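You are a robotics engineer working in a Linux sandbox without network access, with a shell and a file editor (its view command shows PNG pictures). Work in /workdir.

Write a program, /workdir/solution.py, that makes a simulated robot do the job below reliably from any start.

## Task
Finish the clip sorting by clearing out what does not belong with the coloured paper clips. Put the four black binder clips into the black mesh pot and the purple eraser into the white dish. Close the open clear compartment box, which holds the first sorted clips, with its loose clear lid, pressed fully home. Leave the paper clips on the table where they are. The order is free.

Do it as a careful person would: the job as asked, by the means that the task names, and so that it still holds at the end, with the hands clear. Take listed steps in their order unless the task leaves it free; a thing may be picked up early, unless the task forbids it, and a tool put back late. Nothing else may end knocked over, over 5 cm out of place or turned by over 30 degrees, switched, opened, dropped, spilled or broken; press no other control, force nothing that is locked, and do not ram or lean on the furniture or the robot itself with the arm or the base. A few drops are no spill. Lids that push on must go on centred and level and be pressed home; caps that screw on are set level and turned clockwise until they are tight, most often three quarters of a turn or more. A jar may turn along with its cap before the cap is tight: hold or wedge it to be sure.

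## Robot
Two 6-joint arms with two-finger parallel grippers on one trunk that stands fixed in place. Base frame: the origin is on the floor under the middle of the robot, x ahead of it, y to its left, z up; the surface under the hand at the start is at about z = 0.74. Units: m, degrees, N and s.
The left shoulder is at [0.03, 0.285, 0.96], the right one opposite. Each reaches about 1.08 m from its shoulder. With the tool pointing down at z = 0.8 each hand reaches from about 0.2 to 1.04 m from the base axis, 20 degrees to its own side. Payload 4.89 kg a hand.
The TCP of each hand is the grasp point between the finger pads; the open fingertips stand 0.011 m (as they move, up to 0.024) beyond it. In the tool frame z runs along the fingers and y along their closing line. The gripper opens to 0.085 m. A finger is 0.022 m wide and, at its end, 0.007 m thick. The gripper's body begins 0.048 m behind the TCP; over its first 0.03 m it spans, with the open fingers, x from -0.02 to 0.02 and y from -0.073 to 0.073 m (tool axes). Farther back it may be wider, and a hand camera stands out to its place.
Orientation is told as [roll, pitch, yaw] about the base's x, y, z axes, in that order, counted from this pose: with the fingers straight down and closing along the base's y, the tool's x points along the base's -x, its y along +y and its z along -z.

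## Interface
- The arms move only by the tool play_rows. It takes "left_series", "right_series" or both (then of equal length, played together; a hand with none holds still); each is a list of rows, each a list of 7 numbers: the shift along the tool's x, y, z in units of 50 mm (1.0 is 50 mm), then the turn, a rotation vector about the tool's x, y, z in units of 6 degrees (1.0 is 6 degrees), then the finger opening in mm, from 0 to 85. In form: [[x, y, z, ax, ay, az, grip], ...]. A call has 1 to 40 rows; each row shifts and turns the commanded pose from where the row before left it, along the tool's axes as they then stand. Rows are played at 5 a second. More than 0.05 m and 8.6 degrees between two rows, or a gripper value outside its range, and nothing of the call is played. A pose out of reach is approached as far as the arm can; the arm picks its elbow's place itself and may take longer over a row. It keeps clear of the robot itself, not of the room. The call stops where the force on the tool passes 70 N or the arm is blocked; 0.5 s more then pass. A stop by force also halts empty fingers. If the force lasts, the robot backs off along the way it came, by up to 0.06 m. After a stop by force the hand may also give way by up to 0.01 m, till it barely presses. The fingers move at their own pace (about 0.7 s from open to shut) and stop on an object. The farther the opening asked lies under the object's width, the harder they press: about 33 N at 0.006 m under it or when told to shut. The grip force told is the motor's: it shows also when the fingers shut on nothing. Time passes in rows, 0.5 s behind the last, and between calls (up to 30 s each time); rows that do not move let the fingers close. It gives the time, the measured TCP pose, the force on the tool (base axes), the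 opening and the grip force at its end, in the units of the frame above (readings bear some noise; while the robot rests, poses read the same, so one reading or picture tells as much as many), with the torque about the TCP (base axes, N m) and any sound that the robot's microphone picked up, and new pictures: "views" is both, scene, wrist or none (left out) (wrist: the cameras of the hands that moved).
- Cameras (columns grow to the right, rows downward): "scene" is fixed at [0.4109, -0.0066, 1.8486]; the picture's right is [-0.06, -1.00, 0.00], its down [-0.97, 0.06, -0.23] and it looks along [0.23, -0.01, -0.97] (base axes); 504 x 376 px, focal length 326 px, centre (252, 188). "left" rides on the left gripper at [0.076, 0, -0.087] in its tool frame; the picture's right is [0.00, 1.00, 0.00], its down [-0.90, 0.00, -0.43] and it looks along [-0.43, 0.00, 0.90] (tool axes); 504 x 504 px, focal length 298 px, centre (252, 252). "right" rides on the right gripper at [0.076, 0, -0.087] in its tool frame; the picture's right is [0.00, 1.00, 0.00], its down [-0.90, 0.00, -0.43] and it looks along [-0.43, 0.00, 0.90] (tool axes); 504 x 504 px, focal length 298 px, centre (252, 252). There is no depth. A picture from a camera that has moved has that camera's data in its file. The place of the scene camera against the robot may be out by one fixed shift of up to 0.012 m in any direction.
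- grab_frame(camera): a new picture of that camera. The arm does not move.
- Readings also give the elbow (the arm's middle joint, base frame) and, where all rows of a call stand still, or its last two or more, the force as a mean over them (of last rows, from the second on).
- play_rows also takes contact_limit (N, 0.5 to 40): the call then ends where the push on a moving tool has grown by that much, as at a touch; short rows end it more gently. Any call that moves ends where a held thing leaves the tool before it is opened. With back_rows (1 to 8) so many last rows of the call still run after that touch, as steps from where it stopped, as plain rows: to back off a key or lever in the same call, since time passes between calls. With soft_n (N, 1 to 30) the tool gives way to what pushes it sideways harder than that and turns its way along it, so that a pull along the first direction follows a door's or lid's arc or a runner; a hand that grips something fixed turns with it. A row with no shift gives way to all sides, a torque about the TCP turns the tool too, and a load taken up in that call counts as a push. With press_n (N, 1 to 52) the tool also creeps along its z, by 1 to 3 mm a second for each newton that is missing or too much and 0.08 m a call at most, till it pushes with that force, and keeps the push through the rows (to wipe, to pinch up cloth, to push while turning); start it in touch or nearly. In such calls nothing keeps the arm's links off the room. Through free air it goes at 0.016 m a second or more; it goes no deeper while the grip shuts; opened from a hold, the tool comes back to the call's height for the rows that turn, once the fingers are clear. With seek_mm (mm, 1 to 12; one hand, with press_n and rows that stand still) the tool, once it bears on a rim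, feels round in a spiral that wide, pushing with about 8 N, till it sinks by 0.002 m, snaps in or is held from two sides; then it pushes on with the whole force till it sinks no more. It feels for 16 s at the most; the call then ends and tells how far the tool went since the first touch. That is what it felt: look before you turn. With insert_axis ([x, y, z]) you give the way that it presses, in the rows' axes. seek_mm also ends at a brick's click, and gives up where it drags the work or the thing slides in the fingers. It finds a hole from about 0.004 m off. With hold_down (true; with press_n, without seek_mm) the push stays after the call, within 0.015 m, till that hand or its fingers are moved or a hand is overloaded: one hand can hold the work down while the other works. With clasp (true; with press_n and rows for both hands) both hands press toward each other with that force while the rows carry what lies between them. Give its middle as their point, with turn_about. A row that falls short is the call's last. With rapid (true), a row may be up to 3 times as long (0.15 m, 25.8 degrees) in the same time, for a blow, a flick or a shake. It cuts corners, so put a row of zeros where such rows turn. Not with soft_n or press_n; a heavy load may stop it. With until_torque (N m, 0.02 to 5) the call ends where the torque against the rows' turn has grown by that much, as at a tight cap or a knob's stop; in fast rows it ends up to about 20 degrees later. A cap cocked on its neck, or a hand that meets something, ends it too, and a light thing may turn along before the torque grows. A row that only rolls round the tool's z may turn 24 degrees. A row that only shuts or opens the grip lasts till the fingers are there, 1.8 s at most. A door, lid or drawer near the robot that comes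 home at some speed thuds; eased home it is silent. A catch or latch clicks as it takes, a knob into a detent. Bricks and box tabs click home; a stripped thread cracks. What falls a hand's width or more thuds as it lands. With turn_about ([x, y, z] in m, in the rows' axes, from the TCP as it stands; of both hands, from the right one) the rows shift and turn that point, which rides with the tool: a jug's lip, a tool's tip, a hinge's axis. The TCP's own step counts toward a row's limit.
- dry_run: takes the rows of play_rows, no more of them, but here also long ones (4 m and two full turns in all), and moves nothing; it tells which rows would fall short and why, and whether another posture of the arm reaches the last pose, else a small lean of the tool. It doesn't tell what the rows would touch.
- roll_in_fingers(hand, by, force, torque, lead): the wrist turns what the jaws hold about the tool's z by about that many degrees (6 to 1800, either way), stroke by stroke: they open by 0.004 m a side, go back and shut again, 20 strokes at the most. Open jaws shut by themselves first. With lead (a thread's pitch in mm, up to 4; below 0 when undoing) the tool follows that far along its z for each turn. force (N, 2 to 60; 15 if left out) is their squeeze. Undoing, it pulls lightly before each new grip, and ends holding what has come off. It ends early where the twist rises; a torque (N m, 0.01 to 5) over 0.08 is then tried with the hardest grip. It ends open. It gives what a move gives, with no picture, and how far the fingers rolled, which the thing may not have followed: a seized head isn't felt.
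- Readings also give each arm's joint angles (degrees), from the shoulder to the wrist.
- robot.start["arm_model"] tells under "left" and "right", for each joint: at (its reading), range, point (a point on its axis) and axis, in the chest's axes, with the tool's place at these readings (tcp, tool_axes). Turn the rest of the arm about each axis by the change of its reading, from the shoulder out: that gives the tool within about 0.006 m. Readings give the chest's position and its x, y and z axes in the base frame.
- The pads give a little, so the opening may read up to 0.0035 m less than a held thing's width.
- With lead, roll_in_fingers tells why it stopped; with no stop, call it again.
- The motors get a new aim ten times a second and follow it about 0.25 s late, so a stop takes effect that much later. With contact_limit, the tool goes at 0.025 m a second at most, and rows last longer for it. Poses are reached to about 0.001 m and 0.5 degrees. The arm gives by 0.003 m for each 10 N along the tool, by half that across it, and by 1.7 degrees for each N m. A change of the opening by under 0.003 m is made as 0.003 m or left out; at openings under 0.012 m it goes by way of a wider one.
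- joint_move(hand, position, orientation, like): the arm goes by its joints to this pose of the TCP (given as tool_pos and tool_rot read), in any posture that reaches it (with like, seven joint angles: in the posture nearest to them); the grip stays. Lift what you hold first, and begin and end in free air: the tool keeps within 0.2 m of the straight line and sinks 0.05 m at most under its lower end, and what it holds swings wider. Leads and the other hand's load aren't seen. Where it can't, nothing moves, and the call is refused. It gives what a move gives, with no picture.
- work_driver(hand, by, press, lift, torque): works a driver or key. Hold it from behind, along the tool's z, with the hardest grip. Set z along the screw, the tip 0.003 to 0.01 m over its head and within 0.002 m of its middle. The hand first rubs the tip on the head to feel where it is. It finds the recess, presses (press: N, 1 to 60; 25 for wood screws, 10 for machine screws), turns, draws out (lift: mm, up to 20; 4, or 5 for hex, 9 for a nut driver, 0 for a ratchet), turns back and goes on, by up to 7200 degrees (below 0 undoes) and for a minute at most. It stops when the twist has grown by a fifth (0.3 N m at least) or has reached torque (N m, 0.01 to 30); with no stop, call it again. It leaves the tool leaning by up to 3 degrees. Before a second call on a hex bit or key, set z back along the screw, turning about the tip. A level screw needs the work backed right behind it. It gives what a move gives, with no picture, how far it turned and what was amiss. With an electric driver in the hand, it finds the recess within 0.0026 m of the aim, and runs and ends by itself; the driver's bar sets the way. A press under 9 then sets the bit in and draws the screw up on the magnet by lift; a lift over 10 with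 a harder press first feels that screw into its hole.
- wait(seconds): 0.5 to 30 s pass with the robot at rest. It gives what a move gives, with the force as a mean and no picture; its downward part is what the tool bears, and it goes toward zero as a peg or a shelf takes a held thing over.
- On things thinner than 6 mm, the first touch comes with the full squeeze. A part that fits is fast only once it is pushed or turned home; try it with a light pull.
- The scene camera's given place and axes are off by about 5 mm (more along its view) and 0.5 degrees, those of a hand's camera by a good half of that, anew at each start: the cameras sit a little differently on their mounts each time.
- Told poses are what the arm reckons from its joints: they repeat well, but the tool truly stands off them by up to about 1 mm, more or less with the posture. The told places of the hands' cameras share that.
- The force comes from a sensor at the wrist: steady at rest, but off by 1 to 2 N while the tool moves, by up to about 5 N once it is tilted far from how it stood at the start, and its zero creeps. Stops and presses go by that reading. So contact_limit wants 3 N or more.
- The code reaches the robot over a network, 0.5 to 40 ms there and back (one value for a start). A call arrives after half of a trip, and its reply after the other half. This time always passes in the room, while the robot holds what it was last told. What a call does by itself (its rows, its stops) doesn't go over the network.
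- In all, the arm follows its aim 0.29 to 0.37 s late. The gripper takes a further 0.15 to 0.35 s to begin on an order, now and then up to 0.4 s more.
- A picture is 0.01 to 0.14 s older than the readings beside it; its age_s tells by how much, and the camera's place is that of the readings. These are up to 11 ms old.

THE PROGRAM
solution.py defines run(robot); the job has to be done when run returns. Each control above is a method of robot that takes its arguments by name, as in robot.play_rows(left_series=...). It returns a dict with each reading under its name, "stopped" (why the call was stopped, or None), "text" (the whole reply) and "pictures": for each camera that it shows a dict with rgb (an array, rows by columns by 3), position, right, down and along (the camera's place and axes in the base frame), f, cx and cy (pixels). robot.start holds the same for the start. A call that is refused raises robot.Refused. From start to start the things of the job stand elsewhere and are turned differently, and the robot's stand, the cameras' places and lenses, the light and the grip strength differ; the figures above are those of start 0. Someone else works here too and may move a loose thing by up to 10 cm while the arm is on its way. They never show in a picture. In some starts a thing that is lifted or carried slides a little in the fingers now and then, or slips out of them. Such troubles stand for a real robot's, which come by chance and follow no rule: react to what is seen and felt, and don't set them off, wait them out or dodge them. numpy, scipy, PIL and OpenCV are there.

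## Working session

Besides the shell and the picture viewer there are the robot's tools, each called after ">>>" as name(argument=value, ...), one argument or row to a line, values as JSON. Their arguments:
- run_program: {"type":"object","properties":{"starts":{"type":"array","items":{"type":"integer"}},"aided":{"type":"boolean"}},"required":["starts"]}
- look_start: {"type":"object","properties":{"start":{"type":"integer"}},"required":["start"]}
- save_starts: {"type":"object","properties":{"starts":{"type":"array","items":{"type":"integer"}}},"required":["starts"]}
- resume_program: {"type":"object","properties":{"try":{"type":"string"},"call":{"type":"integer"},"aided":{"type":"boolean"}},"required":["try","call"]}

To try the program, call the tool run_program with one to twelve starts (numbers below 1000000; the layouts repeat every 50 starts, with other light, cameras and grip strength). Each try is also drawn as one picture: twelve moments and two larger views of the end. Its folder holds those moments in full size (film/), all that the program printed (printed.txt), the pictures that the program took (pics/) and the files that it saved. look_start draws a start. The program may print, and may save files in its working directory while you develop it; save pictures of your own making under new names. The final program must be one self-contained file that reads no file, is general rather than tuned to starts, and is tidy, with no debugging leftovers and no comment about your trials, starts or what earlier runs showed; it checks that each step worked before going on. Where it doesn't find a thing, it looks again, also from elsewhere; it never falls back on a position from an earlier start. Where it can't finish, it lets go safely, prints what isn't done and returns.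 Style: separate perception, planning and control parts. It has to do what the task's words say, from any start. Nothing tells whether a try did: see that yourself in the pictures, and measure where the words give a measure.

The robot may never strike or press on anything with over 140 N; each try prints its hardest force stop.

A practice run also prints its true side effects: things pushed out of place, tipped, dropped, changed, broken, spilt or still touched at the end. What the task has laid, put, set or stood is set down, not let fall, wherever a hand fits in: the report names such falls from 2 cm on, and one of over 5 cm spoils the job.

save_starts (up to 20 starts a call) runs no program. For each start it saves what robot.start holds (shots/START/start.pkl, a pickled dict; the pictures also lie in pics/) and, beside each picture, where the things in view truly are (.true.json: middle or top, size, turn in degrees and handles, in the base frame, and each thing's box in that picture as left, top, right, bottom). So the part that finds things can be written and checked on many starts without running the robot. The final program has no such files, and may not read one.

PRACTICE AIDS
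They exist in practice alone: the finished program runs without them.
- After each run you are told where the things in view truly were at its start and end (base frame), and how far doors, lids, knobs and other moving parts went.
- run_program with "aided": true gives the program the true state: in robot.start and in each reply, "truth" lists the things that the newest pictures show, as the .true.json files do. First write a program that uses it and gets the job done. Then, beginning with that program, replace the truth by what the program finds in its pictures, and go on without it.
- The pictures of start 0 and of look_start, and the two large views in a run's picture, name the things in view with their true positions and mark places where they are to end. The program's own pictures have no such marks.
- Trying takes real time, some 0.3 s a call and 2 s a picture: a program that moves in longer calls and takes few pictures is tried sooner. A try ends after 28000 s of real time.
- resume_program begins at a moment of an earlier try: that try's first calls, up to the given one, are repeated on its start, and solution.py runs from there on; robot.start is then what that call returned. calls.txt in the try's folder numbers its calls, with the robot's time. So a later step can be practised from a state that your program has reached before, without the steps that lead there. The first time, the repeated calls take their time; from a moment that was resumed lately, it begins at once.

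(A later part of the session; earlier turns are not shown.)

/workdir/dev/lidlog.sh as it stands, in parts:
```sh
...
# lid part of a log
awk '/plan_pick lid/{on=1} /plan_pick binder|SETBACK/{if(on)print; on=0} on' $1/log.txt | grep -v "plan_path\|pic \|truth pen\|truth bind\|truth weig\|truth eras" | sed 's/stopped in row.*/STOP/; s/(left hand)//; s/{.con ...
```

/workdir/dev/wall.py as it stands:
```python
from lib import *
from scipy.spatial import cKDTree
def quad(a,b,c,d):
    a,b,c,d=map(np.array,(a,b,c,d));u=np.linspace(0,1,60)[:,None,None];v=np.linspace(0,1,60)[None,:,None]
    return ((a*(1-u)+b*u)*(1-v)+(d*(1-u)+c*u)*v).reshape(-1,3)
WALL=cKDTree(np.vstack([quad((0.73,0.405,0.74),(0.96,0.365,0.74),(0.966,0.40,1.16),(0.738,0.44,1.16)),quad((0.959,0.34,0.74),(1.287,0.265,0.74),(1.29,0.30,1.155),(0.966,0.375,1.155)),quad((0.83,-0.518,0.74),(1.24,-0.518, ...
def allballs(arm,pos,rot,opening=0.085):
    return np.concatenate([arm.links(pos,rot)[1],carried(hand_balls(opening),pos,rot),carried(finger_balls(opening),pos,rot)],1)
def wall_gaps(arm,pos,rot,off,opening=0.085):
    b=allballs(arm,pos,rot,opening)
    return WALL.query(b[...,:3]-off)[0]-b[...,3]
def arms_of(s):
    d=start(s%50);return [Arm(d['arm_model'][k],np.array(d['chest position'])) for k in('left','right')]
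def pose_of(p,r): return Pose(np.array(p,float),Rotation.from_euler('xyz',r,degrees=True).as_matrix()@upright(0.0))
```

>>> run_program(
  starts=[70,71,72,73,74,75,76,77,78,79],
  aided=true,
)

```text
start 70: the program ran to its end; ended at 482 s after 203 calls; force stops 0; side effects: none; picture: runs/021_start70/film.png
truly, at the start (base frame, m): compartment box middle [0.49, 0.053, 0.75], turned -90.0 degrees; binder clip middle [0.844, -0.208, 0.748], turned -5.0 degrees; pen pot middle [0.535, -0.365, 0.789], turned -174.0 degrees; binder clip middle [0.775, -0.098, 0.748], turned -41.0 degrees; binder clip middle [0.823, 0.147, 0.748], turned -40.0 degrees; binder clip middle [0.673, -0.047, 0.748], turned -94.0 degrees; eraser middle [0.989, 0.131, 0.746], turned 74.0 degrees; weighing dish middle [0.877, -0.327, 0.752], turned 85.0 degrees; paper clip middle [0.503, 0.08, 0.743], turned -90.0 degrees; paper clip middle [0.477, 0.081, 0.743], turned -90.0 degrees; box lid middle [0.54, -0.11, 0.743], turned -90.0 degrees; paper clip middle [0.503, 0.019, 0.743], turned -90.0 degrees; paper clip middle [0.477, 0.019, 0.743], turned -90.0 degrees; power key middle [0.718, -0.295, 0.757], slid to -0.0 (shut 0.0, open 0.002); tare key middle [0.718, -0.375, 0.757], slid to -0.0 (shut 0.0, open 0.002)
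truly, at the end (base frame, m): compartment box middle [0.495, 0.048, 0.75], turned -90.0 degrees; binder clip middle [0.532, -0.363, 0.752], turned -27.0 degrees; pen pot middle [0.535, -0.366, 0.789], turned -174.0 degrees; binder clip middle [0.548, -0.369, 0.763], turned -41.0 degrees; binder clip middle [0.544, -0.359, 0.772], turned -57.0 degrees; binder clip middle [0.541, -0.358, 0.756], turned -133.0 degrees; eraser middle [0.878, -0.327, 0.762], turned -44.0 degrees; weighing dish middle [0.878, -0.328, 0.752], turned 85.0 degrees
truly, parts that move: power key slides from 0 (shut) to 2 (open) mm: -0 at the start, -0 to -0 on the way, -0 at the end; tare key slides from 0 (shut) to 2 (open) mm: -0 at the start, -0 to -0 on the way, -0 at the end; blue-edged board turns from 4 (shut) to -50 (open) degrees: 0 at the start, 0 to 0 on the way, 0 at the end; wide cable flap turns from 0 (shut) to 100 (open) degrees: -0 at the start, -0 to -0 on the way, -0 at the end
The job is done.

start 71: the program ran to its end; ended at 984 s after 409 calls; force stops 0; side effects: none; picture: runs/021_start71/film.png
truly, at the start (base frame, m): compartment box middle [0.49, 0.103, 0.75], turned -90.0 degrees; binder clip middle [0.872, -0.105, 0.748], turned 112.0 degrees; pen pot middle [0.687, -0.138, 0.789], turned 104.0 degrees; binder clip middle [0.819, -0.027, 0.748], turned -122.0 degrees; binder clip middle [0.878, 0.204, 0.748], turned -43.0 degrees; binder clip middle [0.655, 0.021, 0.748], turned -69.0 degrees; eraser middle [0.732, 0.241, 0.746], turned -17.0 degrees; weighing dish middle [0.915, -0.2, 0.752], turned 145.0 degrees; box lid middle [0.54, -0.06, 0.743], turned -90.0 degrees; paper clip middle [0.503, 0.131, 0.743], turned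 -90.0 degrees; power key middle [0.718, -0.245, 0.757], slid to -0.0 (shut 0.0, open 0.002); paper clip middle [0.477, 0.131, 0.743], turned -90.0 degrees
truly, at the end (base frame, m): compartment box middle [0.61, 0.097, 0.75], turned -98.0 degrees; binder clip middle [0.686, -0.151, 0.764], turned 111.0 degrees; pen pot middle [0.686, -0.138, 0.789], turned 104.0 degrees; binder clip middle [0.696, -0.14, 0.757], turned 175.0 degrees; binder clip middle [0.692, -0.133, 0.778], turned -72.0 degrees; binder clip middle [0.686, -0.139, 0.752], turned -100.0 degrees; eraser middle [0.913, -0.2, 0.762], turned -36.0 degrees; weighing dish middle [0.913, -0.199, 0.752], turned 144.0 degrees
truly, parts that move: power key slides from 0 (shut) to 2 (open) mm: -0 at the start, -0 to -0 on the way, -0 at the end; blue-edged board turns from 4 (shut) to -50 (open) degrees: 0 at the start, 0 to 0 on the way, 0 at the end; tare key slides from 0 (shut) to 2 (open) mm: -0 at the start, -0 to -0 on the way, -0 at the end
Looking again, since the lid slipped from the fingers.
Looking again, since the lid does not snap on.
Looking again, since a finger met something beside the binder clip.
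Looking again, since the eraser slipped from the fingers.
The job is done.

start 72: the program ran to its end; ended at 389 s after 167 calls; force stops 0; side effects: none; picture: runs/021_start72/film.png
truly, at the start (base frame, m): compartment box middle [0.49, 0.053, 0.75], turned -90.0 degrees; binder clip middle [0.89, -0.14, 0.748], turned -90.0 degrees; pen pot middle [0.767, -0.181, 0.789], turned 1.0 degrees; binder clip middle [0.754, -0.09, 0.748], turned 68.0 degrees; binder clip middle [0.867, 0.134, 0.748], turned -39.0 degrees; binder clip middle [0.618, -0.039, 0.748], turned 94.0 degrees; eraser middle [0.829, 0.053, 0.746], turned 73.0 degrees; weighing dish middle [1.022, -0.239, 0.752], turned -68.0 degrees; power key middle [0.718, -0.295, 0.757], slid to -0.0 (shut 0.0, open 0.002); tare key middle [0.718, -0.375, 0.757], slid to -0.0 (shut 0.0, open 0.002); paper clip middle [0.503, 0.08, 0.743], turned -90.0 degrees; paper clip middle [0.477, 0.081, 0.743], turned -90.0 degrees; counting scale middle [0.76, -0.335, 0.751], turned -90.0 degrees; paper clip middle [0.503, 0.019, 0.743], turned -90.0 degrees; box lid middle [0.54, -0.11, 0.743], turned -90.0 degrees; paper clip middle [0.477, 0.019, 0.743], turned -90.0 degrees
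truly, at the end (base frame, m): compartment box middle [0.495, 0.047, 0.75], turned -90.0 degrees; binder clip middle [0.755, -0.187, 0.769], turned -111.0 degrees; pen pot middle [0.768, -0.181, 0.789], turned 0.0 degrees; binder clip middle [0.762, -0.185, 0.812], turned -58.0 degrees; binder clip middle [0.759, -0.177, 0.801], turned 73.0 degrees; eraser middle [1.024, -0.238, 0.762], turned 9.0 degrees; weighing dish middle [1.024, -0.239, 0.752], turned -67.0 degrees
truly, parts that move: power key slides from 0 (shut) to 2 (open) mm: -0 at the start, -0 to -0 on the way, -0 at the end; tare key slides from 0 (shut) to 2 (open) mm: -0 at the start, -0 to -0 on the way, -0 at the end; blue-edged board turns from 4 (shut) to -50 (open) degrees: 0 at the start, 0 to 0 on the way, 0 at the end; wide cable flap turns from 0 (shut) to 100 (open) degrees: -0 at the start, -0 to -0 on the way, -0 at the end; narrow cable flap turns from 0 (shut) to 100 (open) degrees: -0 at the start, -0 to -0 on the way, -0 at the end
The job is done.

start 73: the program ran to its end; ended at 434 s after 182 calls; force stops 0; side effects: none; picture: runs/021_start73/film.png
truly, at the start (base frame, m): compartment box middle [0.49, 0.153, 0.75], turned -90.0 degrees; binder clip middle [0.89, -0.04, 0.748], turned -90.0 degrees; pen pot middle [0.694, -0.028, 0.789], turned -72.0 degrees; binder clip middle [0.75, 0.056, 0.748], turned 81.0 degrees; binder clip middle [0.776, 0.301, 0.748], turned 34.0 degrees; binder clip middle [0.562, 0.084, 0.748], turned 45.0 degrees; eraser middle [0.797, -0.028, 0.746], turned 12.0 degrees; weighing dish middle [1.062, -0.077, 0.752], turned 67.0 degrees; paper clip middle [0.503, 0.181, 0.743], turned -90.0 degrees; paper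 clip middle [0.477, 0.181, 0.743], turned -90.0 degrees; power key middle [0.718, -0.195, 0.757], slid to -0.0 (shut 0.0, open 0.002); box lid middle [0.54, -0.01, 0.743], turned -90.0 degrees; tare key middle [0.718, -0.275, 0.757], slid to -0.0 (shut 0.0, open 0.002); paper clip middle [0.503, 0.119, 0.743], turned -90.0 degrees
truly, at the end (base frame, m): compartment box middle [0.495, 0.148, 0.75], turned -90.0 degrees; binder clip middle [0.691, -0.025, 0.765], turned -95.0 degrees; pen pot middle [0.695, -0.03, 0.789], turned -68.0 degrees; binder clip middle [0.69, -0.03, 0.752], turned 79.0 degrees; binder clip middle [0.694, -0.02, 0.772], turned 7.0 degrees; binder clip middle [0.688, -0.032, 0.759], turned 4.0 degrees; eraser middle [1.064, -0.074, 0.761], turned -65.0 degrees; weighing dish middle [1.062, -0.076, 0.752], turned 67.0 degrees
truly, parts that move: power key slides from 0 (shut) to 2 (open) mm: -0 at the start, -0 to -0 on the way, -0 at the end; tare key slides from 0 (shut) to 2 (open) mm: -0 at the start, -0 to -0 on the way, -0 at the end
The job is done.

start 74: the program ran to its end; ended at 447 s after 185 calls; force stops 0; side effects: none; picture: runs/021_start74/film.png
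truly, at the start (base frame, m): compartment box middle [0.49, 0.153, 0.75], turned -90.0 degrees; binder clip middle [0.894, -0.164, 0.748], turned -131.0 degrees; pen pot middle [0.593, -0.28, 0.789], turned -107.0 degrees; binder clip middle [0.747, -0.009, 0.748], turned -76.0 degrees; binder clip middle [0.842, 0.205, 0.748], turned -102.0 degrees; binder clip middle [0.652, 0.046, 0.748], turned 96.0 degrees; eraser middle [0.97, 0.258, 0.746], turned 119.0 degrees; weighing dish middle [0.993, -0.156, 0.752], turned -167.0 degrees; paper clip middle [0.503, 0.18, 0.743], turned -90.0 degrees; paper clip middle [0.477, 0.181, 0.743], turned -90.0 degrees; paper clip middle [0.503, 0.119, 0.743], turned -90.0 degrees; paper clip middle [0.477, 0.119, 0.743], turned -90.0 degrees; power key middle [0.718, -0.195, 0.757], slid to -0.0 (shut 0.0, open 0.002)
truly, at the end (base frame, m): compartment box middle [0.495, 0.147, 0.75], turned -90.0 degrees; binder clip middle [0.602, -0.282, 0.757], turned 163.0 degrees; pen pot middle [0.594, -0.279, 0.789], turned -107.0 degrees; binder clip middle [0.595, -0.278, 0.752], turned -100.0 degrees; binder clip middle [0.586, -0.286, 0.773], turned -143.0 degrees; binder clip middle [0.595, -0.286, 0.764], turned 50.0 degrees; eraser middle [0.992, -0.157, 0.762], turned 172.0 degrees; weighing dish middle [0.992, -0.156, 0.752], turned -167.0 degrees
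truly, parts that move: power key slides from 0 (shut) to 2 (open) mm: -0 at the start, -0 to -0 on the way, -0 at the end; tare key slides from 0 (shut) to 2 (open) mm: -0 at the start, -0 to -0 on the way, -0 at the end; blue-edged board turns from 4 (shut) to -50 (open) degrees: 0 at the start, 0 to 0 on the way, 0 at the end; wide cable flap turns from 0 (shut) to 100 (open) degrees: -0 at the start, -0 to -0 on the way, -0 at the end; narrow cable flap turns from 0 (shut) to 100 (open) degrees: -0 at the start, -0 to -0 on the way, -0 at the end
The job is done.

start 75: the program ran to its end; ended at 413 s after 171 calls; force stops 0; side effects: none; picture: runs/021_start75/film.png
truly, at the start (base frame, m): compartment box middle [0.49, 0.103, 0.75], turned -90.0 degrees; binder clip middle [0.89, -0.09, 0.748], turned -90.0 degrees; pen pot middle [0.575, -0.338, 0.789], turned -69.0 degrees; binder clip middle [0.773, -0.016, 0.748], turned 168.0 degrees; binder clip middle [0.825, 0.258, 0.748], turned 146.0 degrees; binder clip middle [0.67, 0.051, 0.748], turned -46.0 degrees; eraser middle [0.74, -0.111, 0.746], turned 54.0 degrees; weighing dish middle [1.058, -0.278, 0.752], turned 28.0 degrees; box lid middle [0.54, -0.06, 0.743], turned -90.0 degrees; paper clip middle [0.503, 0.13, 0.743], turned -90.0 degrees; power key middle [0.718, -0.245, 0.757], slid to -0.0 (shut 0.0, open 0.002); paper clip middle [0.477, 0.131, 0.743], turned -90.0 degrees; tare key middle [0.718, -0.325, 0.757], slid to -0.0 (shut 0.0, open 0.002); paper clip middle [0.503, 0.069, 0.743], turned -90.0 degrees; paper clip middle [0.477, 0.069, 0.743], turned -90.0 degrees; counting scale middle [0.76, -0.285, 0.751], turned -90.0 degrees
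truly, at the end (base frame, m): compartment box middle [0.495, 0.098, 0.75], turned -90.0 degrees; binder clip middle [0.578, -0.328, 0.758], turned -149.0 degrees; pen pot middle [0.577, -0.335, 0.789], turned -67.0 degrees; binder clip middle [0.583, -0.33, 0.763], turned 117.0 degrees; binder clip middle [0.571, -0.341, 0.782], turned 117.0 degrees; binder clip middle [0.58, -0.342, 0.752], turned -69.0 degrees; eraser middle [1.059, -0.278, 0.761], turned -8.0 degrees; weighing dish middle [1.058, -0.278, 0.752], turned 29.0 degrees
truly, parts that move: power key slides from 0 (shut) to 2 (open) mm: -0 at the start, -0 to -0 on the way, -0 at the end; tare key slides from 0 (shut) to 2 (open) mm: -0 at the start, -0 to -0 on the way, -0 at the end; blue-edged board turns from 4 (shut) to -50 (open) degrees: 0 at the start, 0 to 0 on the way, 0 at the end
The job is done.

start 76: the program ran to its end; ended at 427 s after 179 calls; force stops 0; side effects: none; picture: runs/021_start76/film.png
truly, at the start (base frame, m): compartment box middle [0.49, 0.053, 0.75], turned -90.0 degrees; binder clip middle [0.833, -0.118, 0.748], turned 23.0 degrees; pen pot middle [0.604, -0.379, 0.789], turned -176.0 degrees; binder clip middle [0.765, -0.048, 0.748], turned 58.0 degrees; binder clip middle [0.809, 0.17, 0.748], turned -92.0 degrees; binder clip middle [0.61, -0.033, 0.748], turned -130.0 degrees; eraser middle [1.012, 0.095, 0.746], turned -55.0 degrees; weighing dish middle [0.949, -0.289, 0.752], turned 39.0 degrees; paper clip middle [0.503, 0.08, 0.743], turned -90.0 degrees; box lid middle [0.54, -0.11, 0.743], turned -90.0 degrees; paper clip middle [0.477, 0.081, 0.743], turned -90.0 degrees; paper clip middle [0.503, 0.019, 0.743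], turned -90.0 degrees; power key middle [0.718, -0.295, 0.757], slid to -0.0 (shut 0.0, open 0.002); paper clip middle [0.477, 0.019, 0.743], turned -90.0 degrees
truly, at the end (base frame, m): compartment box middle [0.494, 0.048, 0.75], turned -90.0 degrees; binder clip middle [0.611, -0.379, 0.752], turned -16.0 degrees; pen pot middle [0.603, -0.38, 0.789], turned -176.0 degrees; binder clip middle [0.6, -0.373, 0.769], turned 34.0 degrees; binder clip middle [0.605, -0.386, 0.782], turned -140.0 degrees; binder clip middle [0.6, -0.375, 0.759], turned -130.0 degrees; eraser middle [0.948, -0.289, 0.76], turned -76.0 degrees; weighing dish middle [0.949, -0.289, 0.752], turned 39.0 degrees
truly, parts that move: power key slides from 0 (shut) to 2 (open) mm: -0 at the start, -0 to -0 on the way, -0 at the end; blue-edged board turns from 4 (shut) to -50 (open) degrees: 0 at the start, 0 to 0 on the way, 0 at the end; tare key slides from 0 (shut) to 2 (open) mm: -0 at the start, -0 to -0 on the way, -0 at the end; wide cable flap turns from 0 (shut) to 100 (open) degrees: -0 at the start, -0 to -0 on the way, -0 at the end; narrow cable flap turns from 0 (shut) to 100 (open) degrees: -0 at the start, -0 to -0 on the way, -0 at the end
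The job is done.

start 77: the program ran to its end; ended at 474 s after 190 calls; force stops 0; side effects: none; picture: runs/021_start77/film.png
truly, at the start (base frame, m): compartment box middle [0.49, 0.053, 0.75], turned -90.0 degrees; binder clip middle [0.859, -0.157, 0.748], turned 142.0 degrees; pen pot middle [0.537, -0.208, 0.789], turned 96.0 degrees; binder clip middle [0.787, -0.069, 0.748], turned -30.0 degrees; binder clip middle [0.812, 0.107, 0.748], turned 140.0 degrees; binder clip middle [0.657, -0.031, 0.748], turned -108.0 degrees; eraser middle [0.97, 0.151, 0.746], turned 102.0 degrees; weighing dish middle [0.976, -0.258, 0.752], turned -112.0 degrees; power key middle [0.718, -0.295, 0.757], slid to -0.0 (shut 0.0, open 0.002); box lid middle [0.54, -0.11, 0.743], turned -90.0 degrees; tare key middle [0.718, -0.375, 0.757], slid to -0.0 (shut 0.0, open 0.002); counting scale middle [0.76, -0.335, 0.751], turned -90.0 degrees; paper clip middle [0.503, 0.08, 0.743], turned -90.0 degrees; paper clip middle [0.477, 0.081, 0.743], turned -90.0 degrees; paper clip middle [0.503, 0.019, 0.743], turned -90.0 degrees; paper clip middle [0.477, 0.019, 0.743], turned -90.0 degrees
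truly, at the end (base frame, m): compartment box middle [0.496, 0.048, 0.75], turned -90.0 degrees; binder clip middle [0.559, -0.214, 0.772], turned 92.0 degrees; pen pot middle [0.54, -0.206, 0.789], turned 93.0 degrees; binder clip middle [0.539, -0.212, 0.76], turned -10.0 degrees; binder clip middle [0.531, -0.204, 0.774], turned 152.0 degrees; binder clip middle [0.542, -0.209, 0.752], turned -122.0 degrees; eraser middle [0.975, -0.257, 0.762], turned 157.0 degrees; weighing dish middle [0.975, -0.257, 0.752], turned -112.0 degrees
truly, parts that move: power key slides from 0 (shut) to 2 (open) mm: -0 at the start, -0 to -0 on the way, -0 at the end; tare key slides from 0 (shut) to 2 (open) mm: -0 at the start, -0 to -0 on the way, -0 at the end; blue-edged board turns from 4 (shut) to -50 (open) degrees: 0 at the start, 0 to 0 on the way, 0 at the end; wide cable flap turns from 0 (shut) to 100 (open) degrees: -0 at the start, -0 to -0 on the way, -0 at the end
The job is done.

start 78: the program ran to its end; ended at 539 s after 219 calls; force stops 0; side effects: none; picture: runs/021_start78/film.png
truly, at the start (base frame, m): compartment box middle [0.44, 0.103, 0.75], turned -90.0 degrees; binder clip middle [0.816, -0.163, 0.748], turned 127.0 degrees; pen pot middle [0.661, -0.107, 0.789], turned -104.0 degrees; binder clip middle [0.75, -0.022, 0.748], turned -82.0 degrees; binder clip middle [0.796, 0.132, 0.748], turned 138.0 degrees; binder clip middle [0.667, 0.031, 0.748], turned 164.0 degrees; eraser middle [0.936, 0.175, 0.746], turned -175.0 degrees; weighing dish middle [0.959, -0.274, 0.752], turned 77.0 degrees; power key middle [0.668, -0.245, 0.757], slid to -0.0 (shut 0.0, open 0.002); tare key middle [0.668, -0.325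, 0.757], slid to -0.0 (shut 0.0, open 0.002); counting scale middle [0.71, -0.285, 0.751], turned -90.0 degrees; box lid middle [0.49, -0.06, 0.743], turned -90.0 degrees; paper clip middle [0.846, 0.095, 0.741], turned -116.0 degrees; paper clip middle [0.812, 0.05, 0.741], turned -85.0 degrees; paper clip middle [0.863, 0.105, 0.743], turned -149.0 degrees; paper clip middle [0.85, 0.068, 0.743], turned -175.0 degrees
truly, at the end (base frame, m): compartment box middle [0.445, 0.097, 0.75], turned -90.0 degrees; binder clip middle [0.667, -0.118, 0.764], turned 122.0 degrees; pen pot middle [0.663, -0.107, 0.789], turned -104.0 degrees; binder clip middle [0.665, -0.109, 0.752], turned -91.0 degrees; binder clip middle [0.657, -0.117, 0.774], turned 67.0 degrees; binder clip middle [0.671, -0.106, 0.758], turned -179.0 degrees; eraser middle [0.959, -0.274, 0.761], turned 153.0 degrees; weighing dish middle [0.959, -0.274, 0.752], turned 76.0 degrees
truly, parts that move: power key slides from 0 (shut) to 2 (open) mm: -0 at the start, -0 to -0 on the way, -0 at the end; tare key slides from 0 (shut) to 2 (open) mm: -0 at the start, -0 to -0 on the way, -0 at the end; blue-edged board turns from 4 (shut) to -50 (open) degrees: 0 at the start, 0 to 0 on the way, 0 at the end
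Looking again, since the lid slipped from the fingers.
The job is done.

start 79: the program ran to its end; ended at 606 s after 260 calls; force stops 0; side effects: none; picture: runs/021_start79/film.png
truly, at the start (base frame, m): compartment box middle [0.49, 0.103, 0.75], turned -90.0 degrees; binder clip middle [0.882, -0.149, 0.748], turned 156.0 degrees; pen pot middle [0.667, -0.108, 0.789], turned 24.0 degrees; binder clip middle [0.796, -0.059, 0.748], turned -119.0 degrees; binder clip middle [0.869, 0.118, 0.748], turned -178.0 degrees; binder clip middle [0.716, 0.057, 0.748], turned 27.0 degrees; eraser middle [0.835, 0.222, 0.746], turned -23.0 degrees; weighing dish middle [0.99, -0.228, 0.752], turned -175.0 degrees; box lid middle [0.54, -0.06, 0.743], turned -90.0 degrees; power key middle [0.718, -0.245, 0.757], slid to -0.0 (shut 0.0, open 0.002); tare key middle [0.718, -0.325, 0.757], slid to -0.0 (shut 0.0, open 0.002); counting scale middle [0.76, -0.285, 0.751], turned -90.0 degrees; paper clip middle [0.503, 0.069, 0.743], turned -90.0 degrees; paper clip middle [0.477, 0.069, 0.743], turned -90.0 degrees; paper clip middle [0.503, 0.131, 0.743], turned -90.0 degrees; paper clip middle [0.477, 0.131, 0.743], turned -90.0 degrees
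truly, at the end (base frame, m): compartment box middle [0.496, 0.098, 0.75], turned -90.0 degrees; binder clip middle [0.749, -0.166, 0.755], turned 141.0 degrees; pen pot middle [0.742, -0.155, 0.789], turned 21.0 degrees; binder clip middle [0.744, -0.155, 0.752], turned -123.0 degrees; binder clip middle [0.734, -0.152, 0.773], turned 168.0 degrees; binder clip middle [0.735, -0.158, 0.764], turned 0.0 degrees; eraser middle [0.99, -0.226, 0.762], turned -76.0 degrees; weighing dish middle [0.989, -0.227, 0.752], turned -175.0 degrees
truly, parts that move: power key slides from 0 (shut) to 2 (open) mm: -0 at the start, -0 to -0 on the way, -0 at the end; tare key slides from 0 (shut) to 2 (open) mm: -0 at the start, -0 to -0 on the way, -0 at the end; blue-edged board turns from 4 (shut) to -50 (open) degrees: 0 at the start, 0 to 0 on the way, 0 at the end
Looking again, since the binder clip slipped from the fingers.
Looking again, since the eraser slipped from the fingers.
The job is done.
```

```bash
cd /workdir; python3 dev/summ.py 021; n=$(grep -n "lid does not snap" runs/021_start71/log.txt | head -1 | cut -d: -f1); head -$((n+12)) runs/021_start71/log.txt | grep -v "pic \|plan_path\|^search\|truth binder\|truth pen\|truth eras" | awk '/^  #/ { if ($0 ~ /, (1\.[0-9]+|0\.9[0-9]+)\] \[/) next } {print}' | cut -c1-200 | sed 's/stopped in row.*/STOP/' 
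```

```text
70 p90 d00 b89 e97 l92 c94 c91 c91 c90 | lid  | lastclip [(0.93, 0.0, 0.6)] | close l94 b94 c91 p65 e94 d99 none0 | hand 0.52 | tries 1 press 1 | slid 2.7 | wall 0.043
71 p92 d00 b91 e98 l90 c93 c92 c91 c89 | lid 82,94 | lastclip [(0.93, 0.05, 0.62)] | close l73 b94 c90 p76 e94 d99 none0 | hand 0.31 | tries 7 press 1 | slid 2.5 | wall 0.080
72 p92 d00 b92 e96 l90 c92 c90 c89 c88 | lid  | lastclip [(0.91, 0.05, 0.61)] | close l90 b93 c68 p48 e97 d99 none0 | hand 0.47 | tries 1 press 1 | slid 1.8 | wall 0.117
73 p91 d99 b90 e96 l92 c96 c95 c94 c90 | lid  | lastclip [] | close l94 b92 c88 p76 e90 d74 none0 | hand 0.45 | tries 1 press 1 | slid 2.3 | wall 0.052
74 p90 d99 b92 e99 l92 c96 c94 c94 c92 | lid  | lastclip [] | close l93 b94 c73 p82 e95 d76 none0 | hand 0.49 | tries 1 press 1 | slid 1.9 | wall 0.061
75 p91 d99 b92 e98 l90 c93 c93 c92 c91 | lid  | lastclip [(0.93, 0.05, 0.63)] | close l93 b92 c85 p64 e99 d98 none0 | hand 0.42 | tries 1 press 1 | slid 2.2 | wall 0.055
76 p91 d97 b92 e94 l88 c96 c95 c91 c88 | lid  | lastclip [(0.93, 0.0, 0.65)] | close l94 b95 c86 p84 e96 d78 none0 | hand 0.48 | tries 1 press 1 | slid 2.9 | wall 0.069
77 p92 d99 b91 e98 l88 c89 c89 c89 c88 | lid  | lastclip [] | close l93 b93 c90 p68 e93 d98 none0 | hand 0.35 | tries 1 press 1 | slid 2.1 | wall 0.039
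78 p92 d00 b89 e98 l94 c97 c95 c94 c93 | lid 90 | lastclip [(1.27, 0.0, 0.71)] | close l93 b96 c88 p69 e91 d93 none0 | hand 0.48 | tries 1 press 1 | slid 1.6 | wall 0.080
79 p91 d99 b92 e98 l93 c93 c93 c93 c91 | lid  | lastclip [(0.91, 0.1, 0.65)] | close l93 b94 c87 N10 p73 e88 d94 none1 | hand 0.40 | tries 1 press 1 | slid 2.5 | wall 0.073
mount_error [-0.0005, -0.0012, -0.0066, 0.0015, 0.0004, -0.0047] 5.6s
mount_error [0.0017, -0.001, -0.0002, -0.0025, -0.0001, 0.0033] 5.5s
eraser_lies_in False 0.0s
STOCK 37s 
    pot 0.92 [0.685, -0.1389, 0.74] [0.0, 0.0, 0.0] 
    dish 1.00 [0.9134, -0.2002, 0.74] [0.0, 0.0, 0.0] 
    box 0.91 [0.4894, 0.0993, 0.74] [90.0, 0.0, 0.0] 
    eraser 0.98 [0.7328, 0.2409, 0.746] [-17.1, 0.0, 0.0] 
    lid 0.90 [0.5391, -0.061, 0.74] [90.0, 0.0, 0.0] 
    binder clip 0.93 [0.8863, -0.0996, 0.7469] [-157.6, 8.0, 0.0] 
    binder clip 0.92 [0.6395, 0.0152, 0.7469] [20.9, 8.0, 0.0] 
    binder clip 0.91 [0.8063, -0.0197, 0.7469] [-32.4, 8.0, -0.0] 
    binder clip 0.89 [0.8671, 0.1922, 0.7469] [46.4, 8.0, 0.0] 
    alike [] in dish False out 4
plan_pick lid 0.90 [0.5391, -0.061, 0.74] [90.0, 0.0, 0.0] -> side 1.0 w0.059 c0.0/0.0 axis[ 0.  0. -1.] relay None slide None 0.0s
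  #40 t109.4 l rows40  [0.5389, -0.0619, 0.8899] [0.0, 0.1, -90.1] w0.0851 F[-1.0, 0.6, 0.3] M[-0.09, -0.12, 0.0]  
  #41 t110.7 l rows3  [0.5394, -0.0619, 0.8051] [0.0, 0.1, -90.2] w0.0851 F[-0.4, 0.6, 0.4] M[-0.09, -0.04, 0.01]  
      truth compartment box [0.49, 0.103, 0.75] -90.0 0
      truth box lid [0.54, -0.06, 0.743] -90.0 0
find_again lid 0.91 [0.5399, -0.0604, 0.74] [90.1, 0.0, 0.0] moved [0.8 0.6 0. ] 0.0s
  #43 t112.1 l rows3  [0.5401, -0.0612, 0.7862] [0.0, 0.1, -90.2] w0.0752 F[-0.4, 0.0, 0.7] M[-0.02, -0.06, 0.0]  
  #44 t116.2 l rows18 {'contact_limit': 4.0} [0.5407, -0.0616, 0.7545] [0.0, 0.1, -90.2] w0.0752 F[-0.2, 0.5, 0.9] M[-0.08, -0.04, 0.0] STOP
  #45 t117.1 l rows1  [0.5402, -0.061, 0.7601] [0.0, 0.1, -90.2] w0.0752 F[-0.2, 0.4, -0.2] M[-0.05, -0.02, 0.0]  
  #46 t119.4 l rows2  [0.5403, -0.0611, 0.76] [0.0, 0.1, -89.7] w0.0589 F[-0.8, 0.4, -0.3] M[-0.05, -0.11, -0.01]  
  #47 t121.3 l rows6  [0.5398, -0.0609, 0.8047] [0.0, 0.1, -89.7] w0.0589 F[-0.5, 0.0, -0.2] M[-0.01, -0.05, 0.0]  
      truth compartment box [0.49, 0.103, 0.75] -90.0 0
      truth box lid [0.54, -0.06, 0.788] -90.0 0
find_in_hand lid 0.68 [0.5398, -0.0596, 0.7852] [90.4, -0.4, -0.0] slid [ 0.7  0.3 -0.6] [-0.   0.4  0.2] 0.1s
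  #49 t125.4 l rows15  [0.4881, 0.0979, 0.8036] [-0.2, -0.3, -89.8] w0.0479 F[-1.0, -0.1, 0.4] M[0.01, -0.14, 0.0] STOP
SETBACK the lid slipped from the fingers
  #50 t126.9 l rows2  [0.4881, 0.0978, 0.8036] [-0.2, -0.3, -89.8] w0.0532 F[-1.1, 0.2, 0.4] M[-0.04, -0.16, 0.0]  
  #51 t130.0 l rows12  [0.4882, 0.0975, 0.8984] [-0.2, -0.3, -89.8] w0.0532 F[-0.5, 0.4, -0.3] M[-0.07, -0.07, 0.0]  
eraser_lies_in False 0.0s
lid_on_box lid 0.82 [0.4974, 0.0978, 0.7591] [90.5, -0.6, 1.7] 3.6s
STOCK 34s 
    pot 0.91 [0.6862, -0.1387, 0.74] [0.0, 0.0, 0.0] 
    dish 1.00 [0.9135, -0.2001, 0.74] [0.0, 0.0, 0.0] 
    box 0.87 [0.4893, 0.0992, 0.74] [90.3, 0.0, 0.0] 
    eraser 0.99 [0.7319, 0.2413, 0.746] [-16.8, 0.0, 0.0] 
    lid 0.82 [0.4974, 0.0978, 0.7591] [90.5, -0.6, 1.7] 
    binder clip 0.96 [0.8872, -0.0999, 0.7469] [-158.0, 8.0, -0.0] 
    binder clip 0.94 [0.6404, 0.0155, 0.7469] [20.9, 8.0, 0.0] 
    binder clip 0.92 [0.8667, 0.1921, 0.7469] [46.6, 8.0, 0.0] 
    binder clip 0.90 [0.806, -0.0193, 0.7469] [-32.3, 8.0, 0.0] 
    alike [] in dish False out 4
plan_pick lid 0.82 [0.4974, 0.0978, 0.7591] [90.5, -0.6, 1.7] -> side -1.0 w0.059 c0.0/3.3 axis[-0.03  0.01 -1.  ] relay [0.6 0.1] slide None 0.2s
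  #85 t223.4 r rows19  [0.4989, 0.0978, 0.8235] [-1.4, 0.4, -89.4] w0.0851 F[0.3, 0.1, -0.2] M[-0.02, 0.06, 0.0]  
      truth compartment box [0.49, 0.103, 0.75] -90.0 0
      truth box lid [0.498, 0.098, 0.764] -90.0 6
find_again lid 0.82 [0.496, 0.1001, 0.7591] [90.2, -0.6, 1.7] moved [-1.4  2.3  0. ] 0.0s
  #87 t224.8 r rows3  [0.4973, 0.0998, 0.8045] [-1.5, 0.4, -89.9] w0.0752 F[-0.1, -0.2, 0.3] M[0.03, -0.01, 0.0]  
  #88 t229.1 r rows18 {'contact_limit': 4.0} [0.4976, 0.1003, 0.7704] [-1.5, 0.4, -89.9] w0.0752 F[0.2, 0.0, 0.0] M[0.0, 0.05, 0.0]  
  #89 t231.2 r rows2  [0.4981, 0.0998, 0.7707] [-1.7, 0.5, -89.9] w0.0581 F[0.1, -0.2, 2.6] M[-0.02, 0.09, 0.0]  
  #90 t233.1 r rows6  [0.4994, 0.0998, 0.8147] [-1.5, 0.5, -89.9] w0.0581 F[0.3, -0.2, -0.7] M[0.03, 0.06, -0.01]  
      truth compartment box [0.498, 0.102, 0.794] -90.0 0
      truth box lid [0.5, 0.097, 0.814] -90.0 18
find_in_hand lid 0.54 [0.4985, 0.0994, 0.8018] [89.8, -0.1, 1.7] slid [-0.2  0.8  1.6] [ 0.  -0.5  0.4] 0.1s
  #92 t235.3 r rows6  [0.6011, 0.1003, 0.7968] [0.3, 0.2, -97.5] w0.0581 F[0.2, 0.0, -0.6] M[-0.01, 0.05, 0.0]  
  #93 t237.8 r rows15 {'contact_limit': 4.0} [0.6015, 0.101, 0.7717] [0.3, 0.3, -97.5] w0.0581 F[0.2, 0.2, 1.1] M[0.06, 0.05, -0.01] STOP
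  #94 t239.3 r rows2  [0.6019, 0.1004, 0.7718] [0.3, 0.3, -97.5] w0.0707 F[0.4, -0.2, -0.2] M[0.03, 0.07, 0.0]  
  #95 t241.2 r rows6  [0.6028, 0.0999, 0.8173] [0.3, 0.3, -97.5] w0.0707 F[0.4, 0.0, -0.4] M[-0.01, 0.07, -0.01]  
plan_pick lid 0.00 [0.601, 0.1006, 0.74] [82.2, 0.0, 0.0] -> side 1.0 w0.059 c0.0/0.3 axis[ 0.  0. -1.] relay None slide None 0.0s
  #97 t252.9 l rows22  [0.6006, 0.0988, 0.8057] [0.1, 0.5, 82.1] w0.0851 F[-0.3, 0.6, 0.2] M[-0.08, -0.04, 0.0]  
      truth compartment box [0.6, 0.103, 0.75] -98.0 0
      truth box lid [0.6, 0.099, 0.761] -97.0 0
find_again lid 0.73 [0.6038, 0.1036, 0.74] [82.5, 0.0, 0.0] moved [2.8 3.  0. ] 0.4s
  #99 t254.6 l rows3  [0.6035, 0.1013, 0.7869] [-0.2, 0.2, 82.5] w0.0752 F[-0.5, 0.5, 0.4] M[-0.09, -0.07, 0.0]  
  #100 t255.5 l rows1  [0.6038, 0.1039, 0.7863] [0.3, -0.1, 82.4] w0.0752 F[-0.4, 0.2, 0.5] M[-0.03, -0.05, 0.0]  
  #101 t259.7 l rows18 {'contact_limit': 4.0} [0.6035, 0.1041, 0.7549] [0.2, -0.1, 82.4] w0.0752 F[-0.8, 0.0, 1.4] M[0.0, -0.07, 0.01] STOP
  #102 t260.6 l rows1  [0.6036, 0.1043, 0.7599] [0.3, -0.1, 82.4] w0.0752 F[0.2, 0.5, -0.4] M[-0.09, 0.03, 0.0]  
  #103 t262.9 l rows2  [0.6036, 0.1043, 0.7599] [0.3, -0.1, 82.4] w0.0585 F[0.1, 0.3, -0.5] M[-0.07, 0.01, 0.0]  
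  #104 t264.8 l rows6  [0.6036, 0.1041, 0.8043] [0.3, -0.1, 82.4] w0.0585 F[-0.6, 0.2, -0.5] M[-0.04, -0.08, -0.01]  
      truth compartment box [0.603, 0.102, 0.75] -98.0 0
      truth box lid [0.603, 0.099, 0.805] -98.0 0
find_in_hand lid 0.34 [0.604, 0.1037, 0.7841] [82.7, 1.6, 0.0] slid [-0.2 -0.1  0.3] [-0.   1.6 -0.1] 0.1s
  #106 t267.8 l rows10  [0.489, 0.1004, 0.8049] [0.6, 0.1, 90.3] w0.0585 F[-0.1, 0.3, -0.4] M[-0.03, -0.02, 0.0]  
      truth compartment box [0.603, 0.102, 0.75] -98.0 0
      truth box lid [0.489, 0.095, 0.806] -90.0 0
find_in_hand lid 0.32 [0.4891, 0.0995, 0.7852] [90.6, 1.8, 0.3] slid [ 0.2  0.1 -0.2] [-0.   1.6 -0.1] 0.1s
find_again box 0.96 [0.6037, 0.0989, 0.74] [83.0, 0.0, 0.0] moved [114.3  -0.3   0. ] 0.6s
  #108 t270.9 l rows7  [0.6036, 0.0995, 0.8045] [0.3, 0.2, 83.0] w0.0585 F[-1.1, 0.1, 0.0] M[-0.03, -0.15, -0.01]  
      truth compartment box [0.603, 0.102, 0.75] -98.0 0
      truth box lid [0.603, 0.094, 0.805] -97.0 0
find_in_hand lid 0.34 [0.604, 0.0988, 0.7844] [83.2, 1.7, 0.0] slid [-0.  -0.2  0.2] [-0.   1.4 -0.1] 0.1s
find_again box 0.95 [0.6035, 0.0986, 0.74] [82.5, 0.0, 0.0] moved [-0.1 -0.3  0. ] 0.1s
  #110 t272.2 l rows2  [0.5993, 0.1036, 0.7895] [-4.9, 3.1, 82.2] w0.0585 F[-0.3, 0.3, 0.5] M[-0.05, -0.04, 0.01]  
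  #111 t276.7 l rows22 {'contact_limit': 3} [0.5995, 0.1028, 0.778] [-5.1, 3.0, 82.2] w0.0585 F[-0.1, 0.4, 1.0] M[-0.07, -0.04, 0.0] STOP
  #112 t279.4 l rows10  [0.6027, 0.0996, 0.7787] [-5.1, 3.0, 82.2] w0.0585 F[-0.7, 0.3, -0.3] M[-0.06, -0.1, 0.0]  
  #113 t284.1 l rows20 {'contact_limit': 4.0} [0.6068, 0.0946, 0.7746] [0.0, 0.0, 82.5] w0.0585 F[-0.6, 0.7, 0.4] M[-0.11, -0.07, 0.01]  
  #114 t286.4 l rows8 {'contact_limit': 3} [0.6068, 0.0945, 0.7692] [0.0, 0.0, 82.5] w0.0585 F[-0.8, 0.1, 0.2] M[-0.02, -0.1, 0.01]  
  #115 t287.9 l rows4  [0.607, 0.0945, 0.7968] [0.0, 0.0, 82.5] w0.0585 F[-0.2, 0.3, -0.6] M[-0.03, -0.03, 0.0]  
  #116 t289.1 l rows1  [0.6027, 0.0994, 0.8044] [0.3, -0.2, 82.5] w0.0585 F[-0.1, 0.3, -0.5] M[-0.03, -0.02, -0.01]  
      truth compartment box [0.606, 0.101, 0.75] -97.0 0
      truth box lid [0.602, 0.094, 0.805] -98.0 0
find_in_hand lid 0.31 [0.6037, 0.0987, 0.7843] [82.6, 1.5, 0.0] slid [-0.1 -0.8  0.2] [-0.   1.6  0. ] 0.1s
find_again box 0.95 [0.6067, 0.0981, 0.74] [82.5, 0.0, 0.0] moved [ 3.2 -0.6  0. ] 0.1s
  #118 t290.6 l rows3  [0.6093, 0.0949, 0.7898] [5.7, -3.1, 82.4] w0.0585 F[-0.6, 0.2, -0.2] M[-0.04, -0.07, 0.02]  
  #119 t295.7 l rows22 {'contact_limit': 3} [0.6099, 0.0953, 0.7769] [5.8, -3.0, 82.4] w0.0585 F[-0.5, 0.7, 2.7] M[-0.1, 0.01, 0.0]  
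  #120 t297.2 l rows4  [0.6093, 0.0956, 0.8047] [5.7, -3.0, 82.4] w0.0585 F[-0.5, 0.1, -0.4] M[-0.01, -0.05, 0.0]  
  #121 t299.0 l rows4  [0.6061, 0.0989, 0.8047] [0.5, 0.0, 82.5] w0.0585 F[-0.2, -0.1, -0.4] M[0.01, -0.03, -0.01]  
      truth compartment box [0.607, 0.101, 0.75] -97.0 0
      truth box lid [0.606, 0.094, 0.806] -98.0 0
find_in_hand lid 0.31 [0.6067, 0.0982, 0.7849] [82.8, 1.7, 0.2] slid [-0.  -0.5 -0.1] [-0.   1.6 -0.1] 0.1s
find_again box 0.95 [0.6068, 0.0984, 0.74] [82.6, 0.0, 0.0] moved [0.  0.4 0. ] 0.1s
  #123 t300.5 l rows3  [0.6106, 0.1025, 0.7896] [5.7, 2.8, 82.7] w0.0585 F[-0.6, 0.0, 0.3] M[-0.01, -0.09, 0.01]  
  #124 t305.4 l rows22 {'contact_limit': 3} [0.6112, 0.1018, 0.7776] [5.7, 2.8, 82.7] w0.0585 F[0.2, 0.5, 0.8] M[-0.08, 0.01, 0.01] STOP
  #125 t308.1 l rows10  [0.607, 0.0978, 0.7783] [5.6, 2.8, 82.7] w0.0585 F[-0.2, 0.6, -0.3] M[-0.09, -0.01, 0.0]  
  #126 t312.8 l rows20 {'contact_limit': 4.0} [0.6023, 0.0947, 0.7739] [0.2, -0.1, 82.5] w0.0585 F[-0.3, 0.3, 0.0] M[-0.04, -0.04, 0.01]  
  #127 t315.1 l rows8 {'contact_limit': 3} [0.6026, 0.0942, 0.7691] [0.2, -0.1, 82.5] w0.0585 F[-0.1, 0.3, 0.0] M[-0.06, -0.01, 0.02]  
  #128 t316.6 l rows4  [0.6031, 0.0935, 0.7972] [0.3, -0.1, 82.5] w0.0585 F[-0.7, 0.5, -0.7] M[-0.08, -0.08, -0.01]  
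  #129 t317.7 l rows1  [0.6071, 0.0987, 0.805] [0.2, -0.1, 82.5] w0.0585 F[-0.3, 0.4, -0.5] M[-0.06, -0.03, 0.0]  
      truth compartment box [0.604, 0.101, 0.75] -98.0 0
      truth box lid [0.606, 0.093, 0.806] -98.0 0
find_in_hand lid 0.31 [0.6075, 0.0981, 0.7851] [82.7, 1.5, -0.1] slid [-0.  -0.1 -0. ] [-0.   1.5 -0.1] 0.1s
find_again box 0.94 [0.6041, 0.0983, 0.74] [82.6, 0.0, 0.0] moved [-2.7 -0.1  0. ] 0.1s
  #131 t319.2 l rows3  [0.5989, 0.0955, 0.7898] [-5.2, -3.0, 82.7] w0.0585 F[0.5, 0.1, 0.7] M[-0.03, 0.08, 0.02]  
  #132 t324.3 l rows22 {'contact_limit': 3} [0.5993, 0.0954, 0.7772] [-5.4, -3.0, 82.7] w0.0585 F[-0.5, 0.6, 3.4] M[-0.1, -0.12, 0.01]  
  #133 t325.8 l rows4  [0.5991, 0.0952, 0.8053] [-5.2, -3.0, 82.7] w0.0585 F[-0.3, -0.3, -0.3] M[0.04, -0.06, 0.01]  
  #134 t327.6 l rows4  [0.604, 0.0989, 0.8052] [0.3, 0.1, 82.6] w0.0585 F[-0.7, 0.0, -0.5] M[-0.01, -0.11, 0.0]  
      truth compartment box [0.604, 0.101, 0.75] -98.0 0
      truth box lid [0.603, 0.094, 0.806] -97.0 0
find_in_hand lid 0.32 [0.6042, 0.0981, 0.7853] [82.8, 1.8, 0.0] slid [ 0.1 -0.  -0. ] [-0.   1.6 -0.1] 0.1s
find_again box 0.95 [0.6038, 0.0981, 0.74] [82.5, 0.0, 0.0] moved [-0.3 -0.2  0. ] 0.1s
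  #136 t329.0 l rows3  [0.6002, 0.1025, 0.7903] [-5.3, 3.1, 82.5] w0.0585 F[-0.2, 0.2, 0.4] M[-0.04, -0.01, 0.01]  
  #137 t333.7 l rows21 {'contact_limit': 3} [0.6002, 0.1021, 0.7777] [-5.3, 3.0, 82.5] w0.0585 F[-0.7, 0.2, 1.3] M[-0.05, -0.09, 0.02] STOP
  #138 t336.4 l rows10  [0.6034, 0.0981, 0.7791] [-5.0, 2.9, 82.1] w0.0585 F[-0.9, 0.2, 0.0] M[-0.03, -0.12, 0.01]  
  #139 t341.1 l rows20 {'contact_limit': 4.0} [0.6068, 0.0932, 0.7742] [0.4, -0.2, 82.2] w0.0585 F[-0.5, 0.2, 0.2] M[-0.03, -0.05, 0.01]  
  #140 t343.4 l rows8 {'contact_limit': 3} [0.6065, 0.0927, 0.7688] [0.4, -0.2, 82.2] w0.0585 F[0.0, 0.4, 0.4] M[-0.06, 0.0, 0.02]  
  #141 t344.9 l rows4  [0.6054, 0.0922, 0.796] [0.4, -0.2, 82.2] w0.0585 F[-0.3, 0.2, -0.7] M[-0.03, -0.05, -0.01]  
SETBACK the lid does not snap on
  #142 t346.8 l rows6  [0.6048, 0.0921, 0.8404] [0.4, -0.2, 82.2] w0.0585 F[-0.2, 0.1, -0.5] M[-0.02, -0.02, 0.0]  
  #143 t349.4 l rows8  [0.7193, 0.1005, 0.8046] [0.4, -0.1, 82.2] w0.0585 F[-0.3, 0.5, -0.5] M[-0.09, -0.04, 0.0]  
  #144 t352.9 l rows15 {'contact_limit': 4.0} [0.7192, 0.1004, 0.7597] [0.4, -0.1, 82.2] w0.0585 F[-0.1, 0.5, 1.7] M[-0.09, -0.03, 0.02] STOP
  #145 t354.4 l rows2  [0.7191, 0.1004, 0.7597] [0.4, -0.1, 82.2] w0.0707 F[0.4, 0.1, 0.6] M[-0.03, 0.05, 0.02]  
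  #146 t356.3 l rows6  [0.7192, 0.1001, 0.8043] [0.4, -0.1, 82.2] w0.0707 F[-0.4, 0.6, -0.7] M[-0.09, -0.05, 0.0]  
  #147 t357.6 l rows2  [0.7191, 0.1001, 0.8044] [0.4, -0.1, 82.2] w0.0756 F[-0.3, 0.4, -0.7] M[-0.06, -0.04, 0.0]  
  #148 t360.7 l rows12  [0.7189, 0.1001, 0.8981] [0.4, -0.1, 82.2] w0.0756 F[-0.1, 0.1, -0.9] M[-0.03, -0.01, 0.0]  
```

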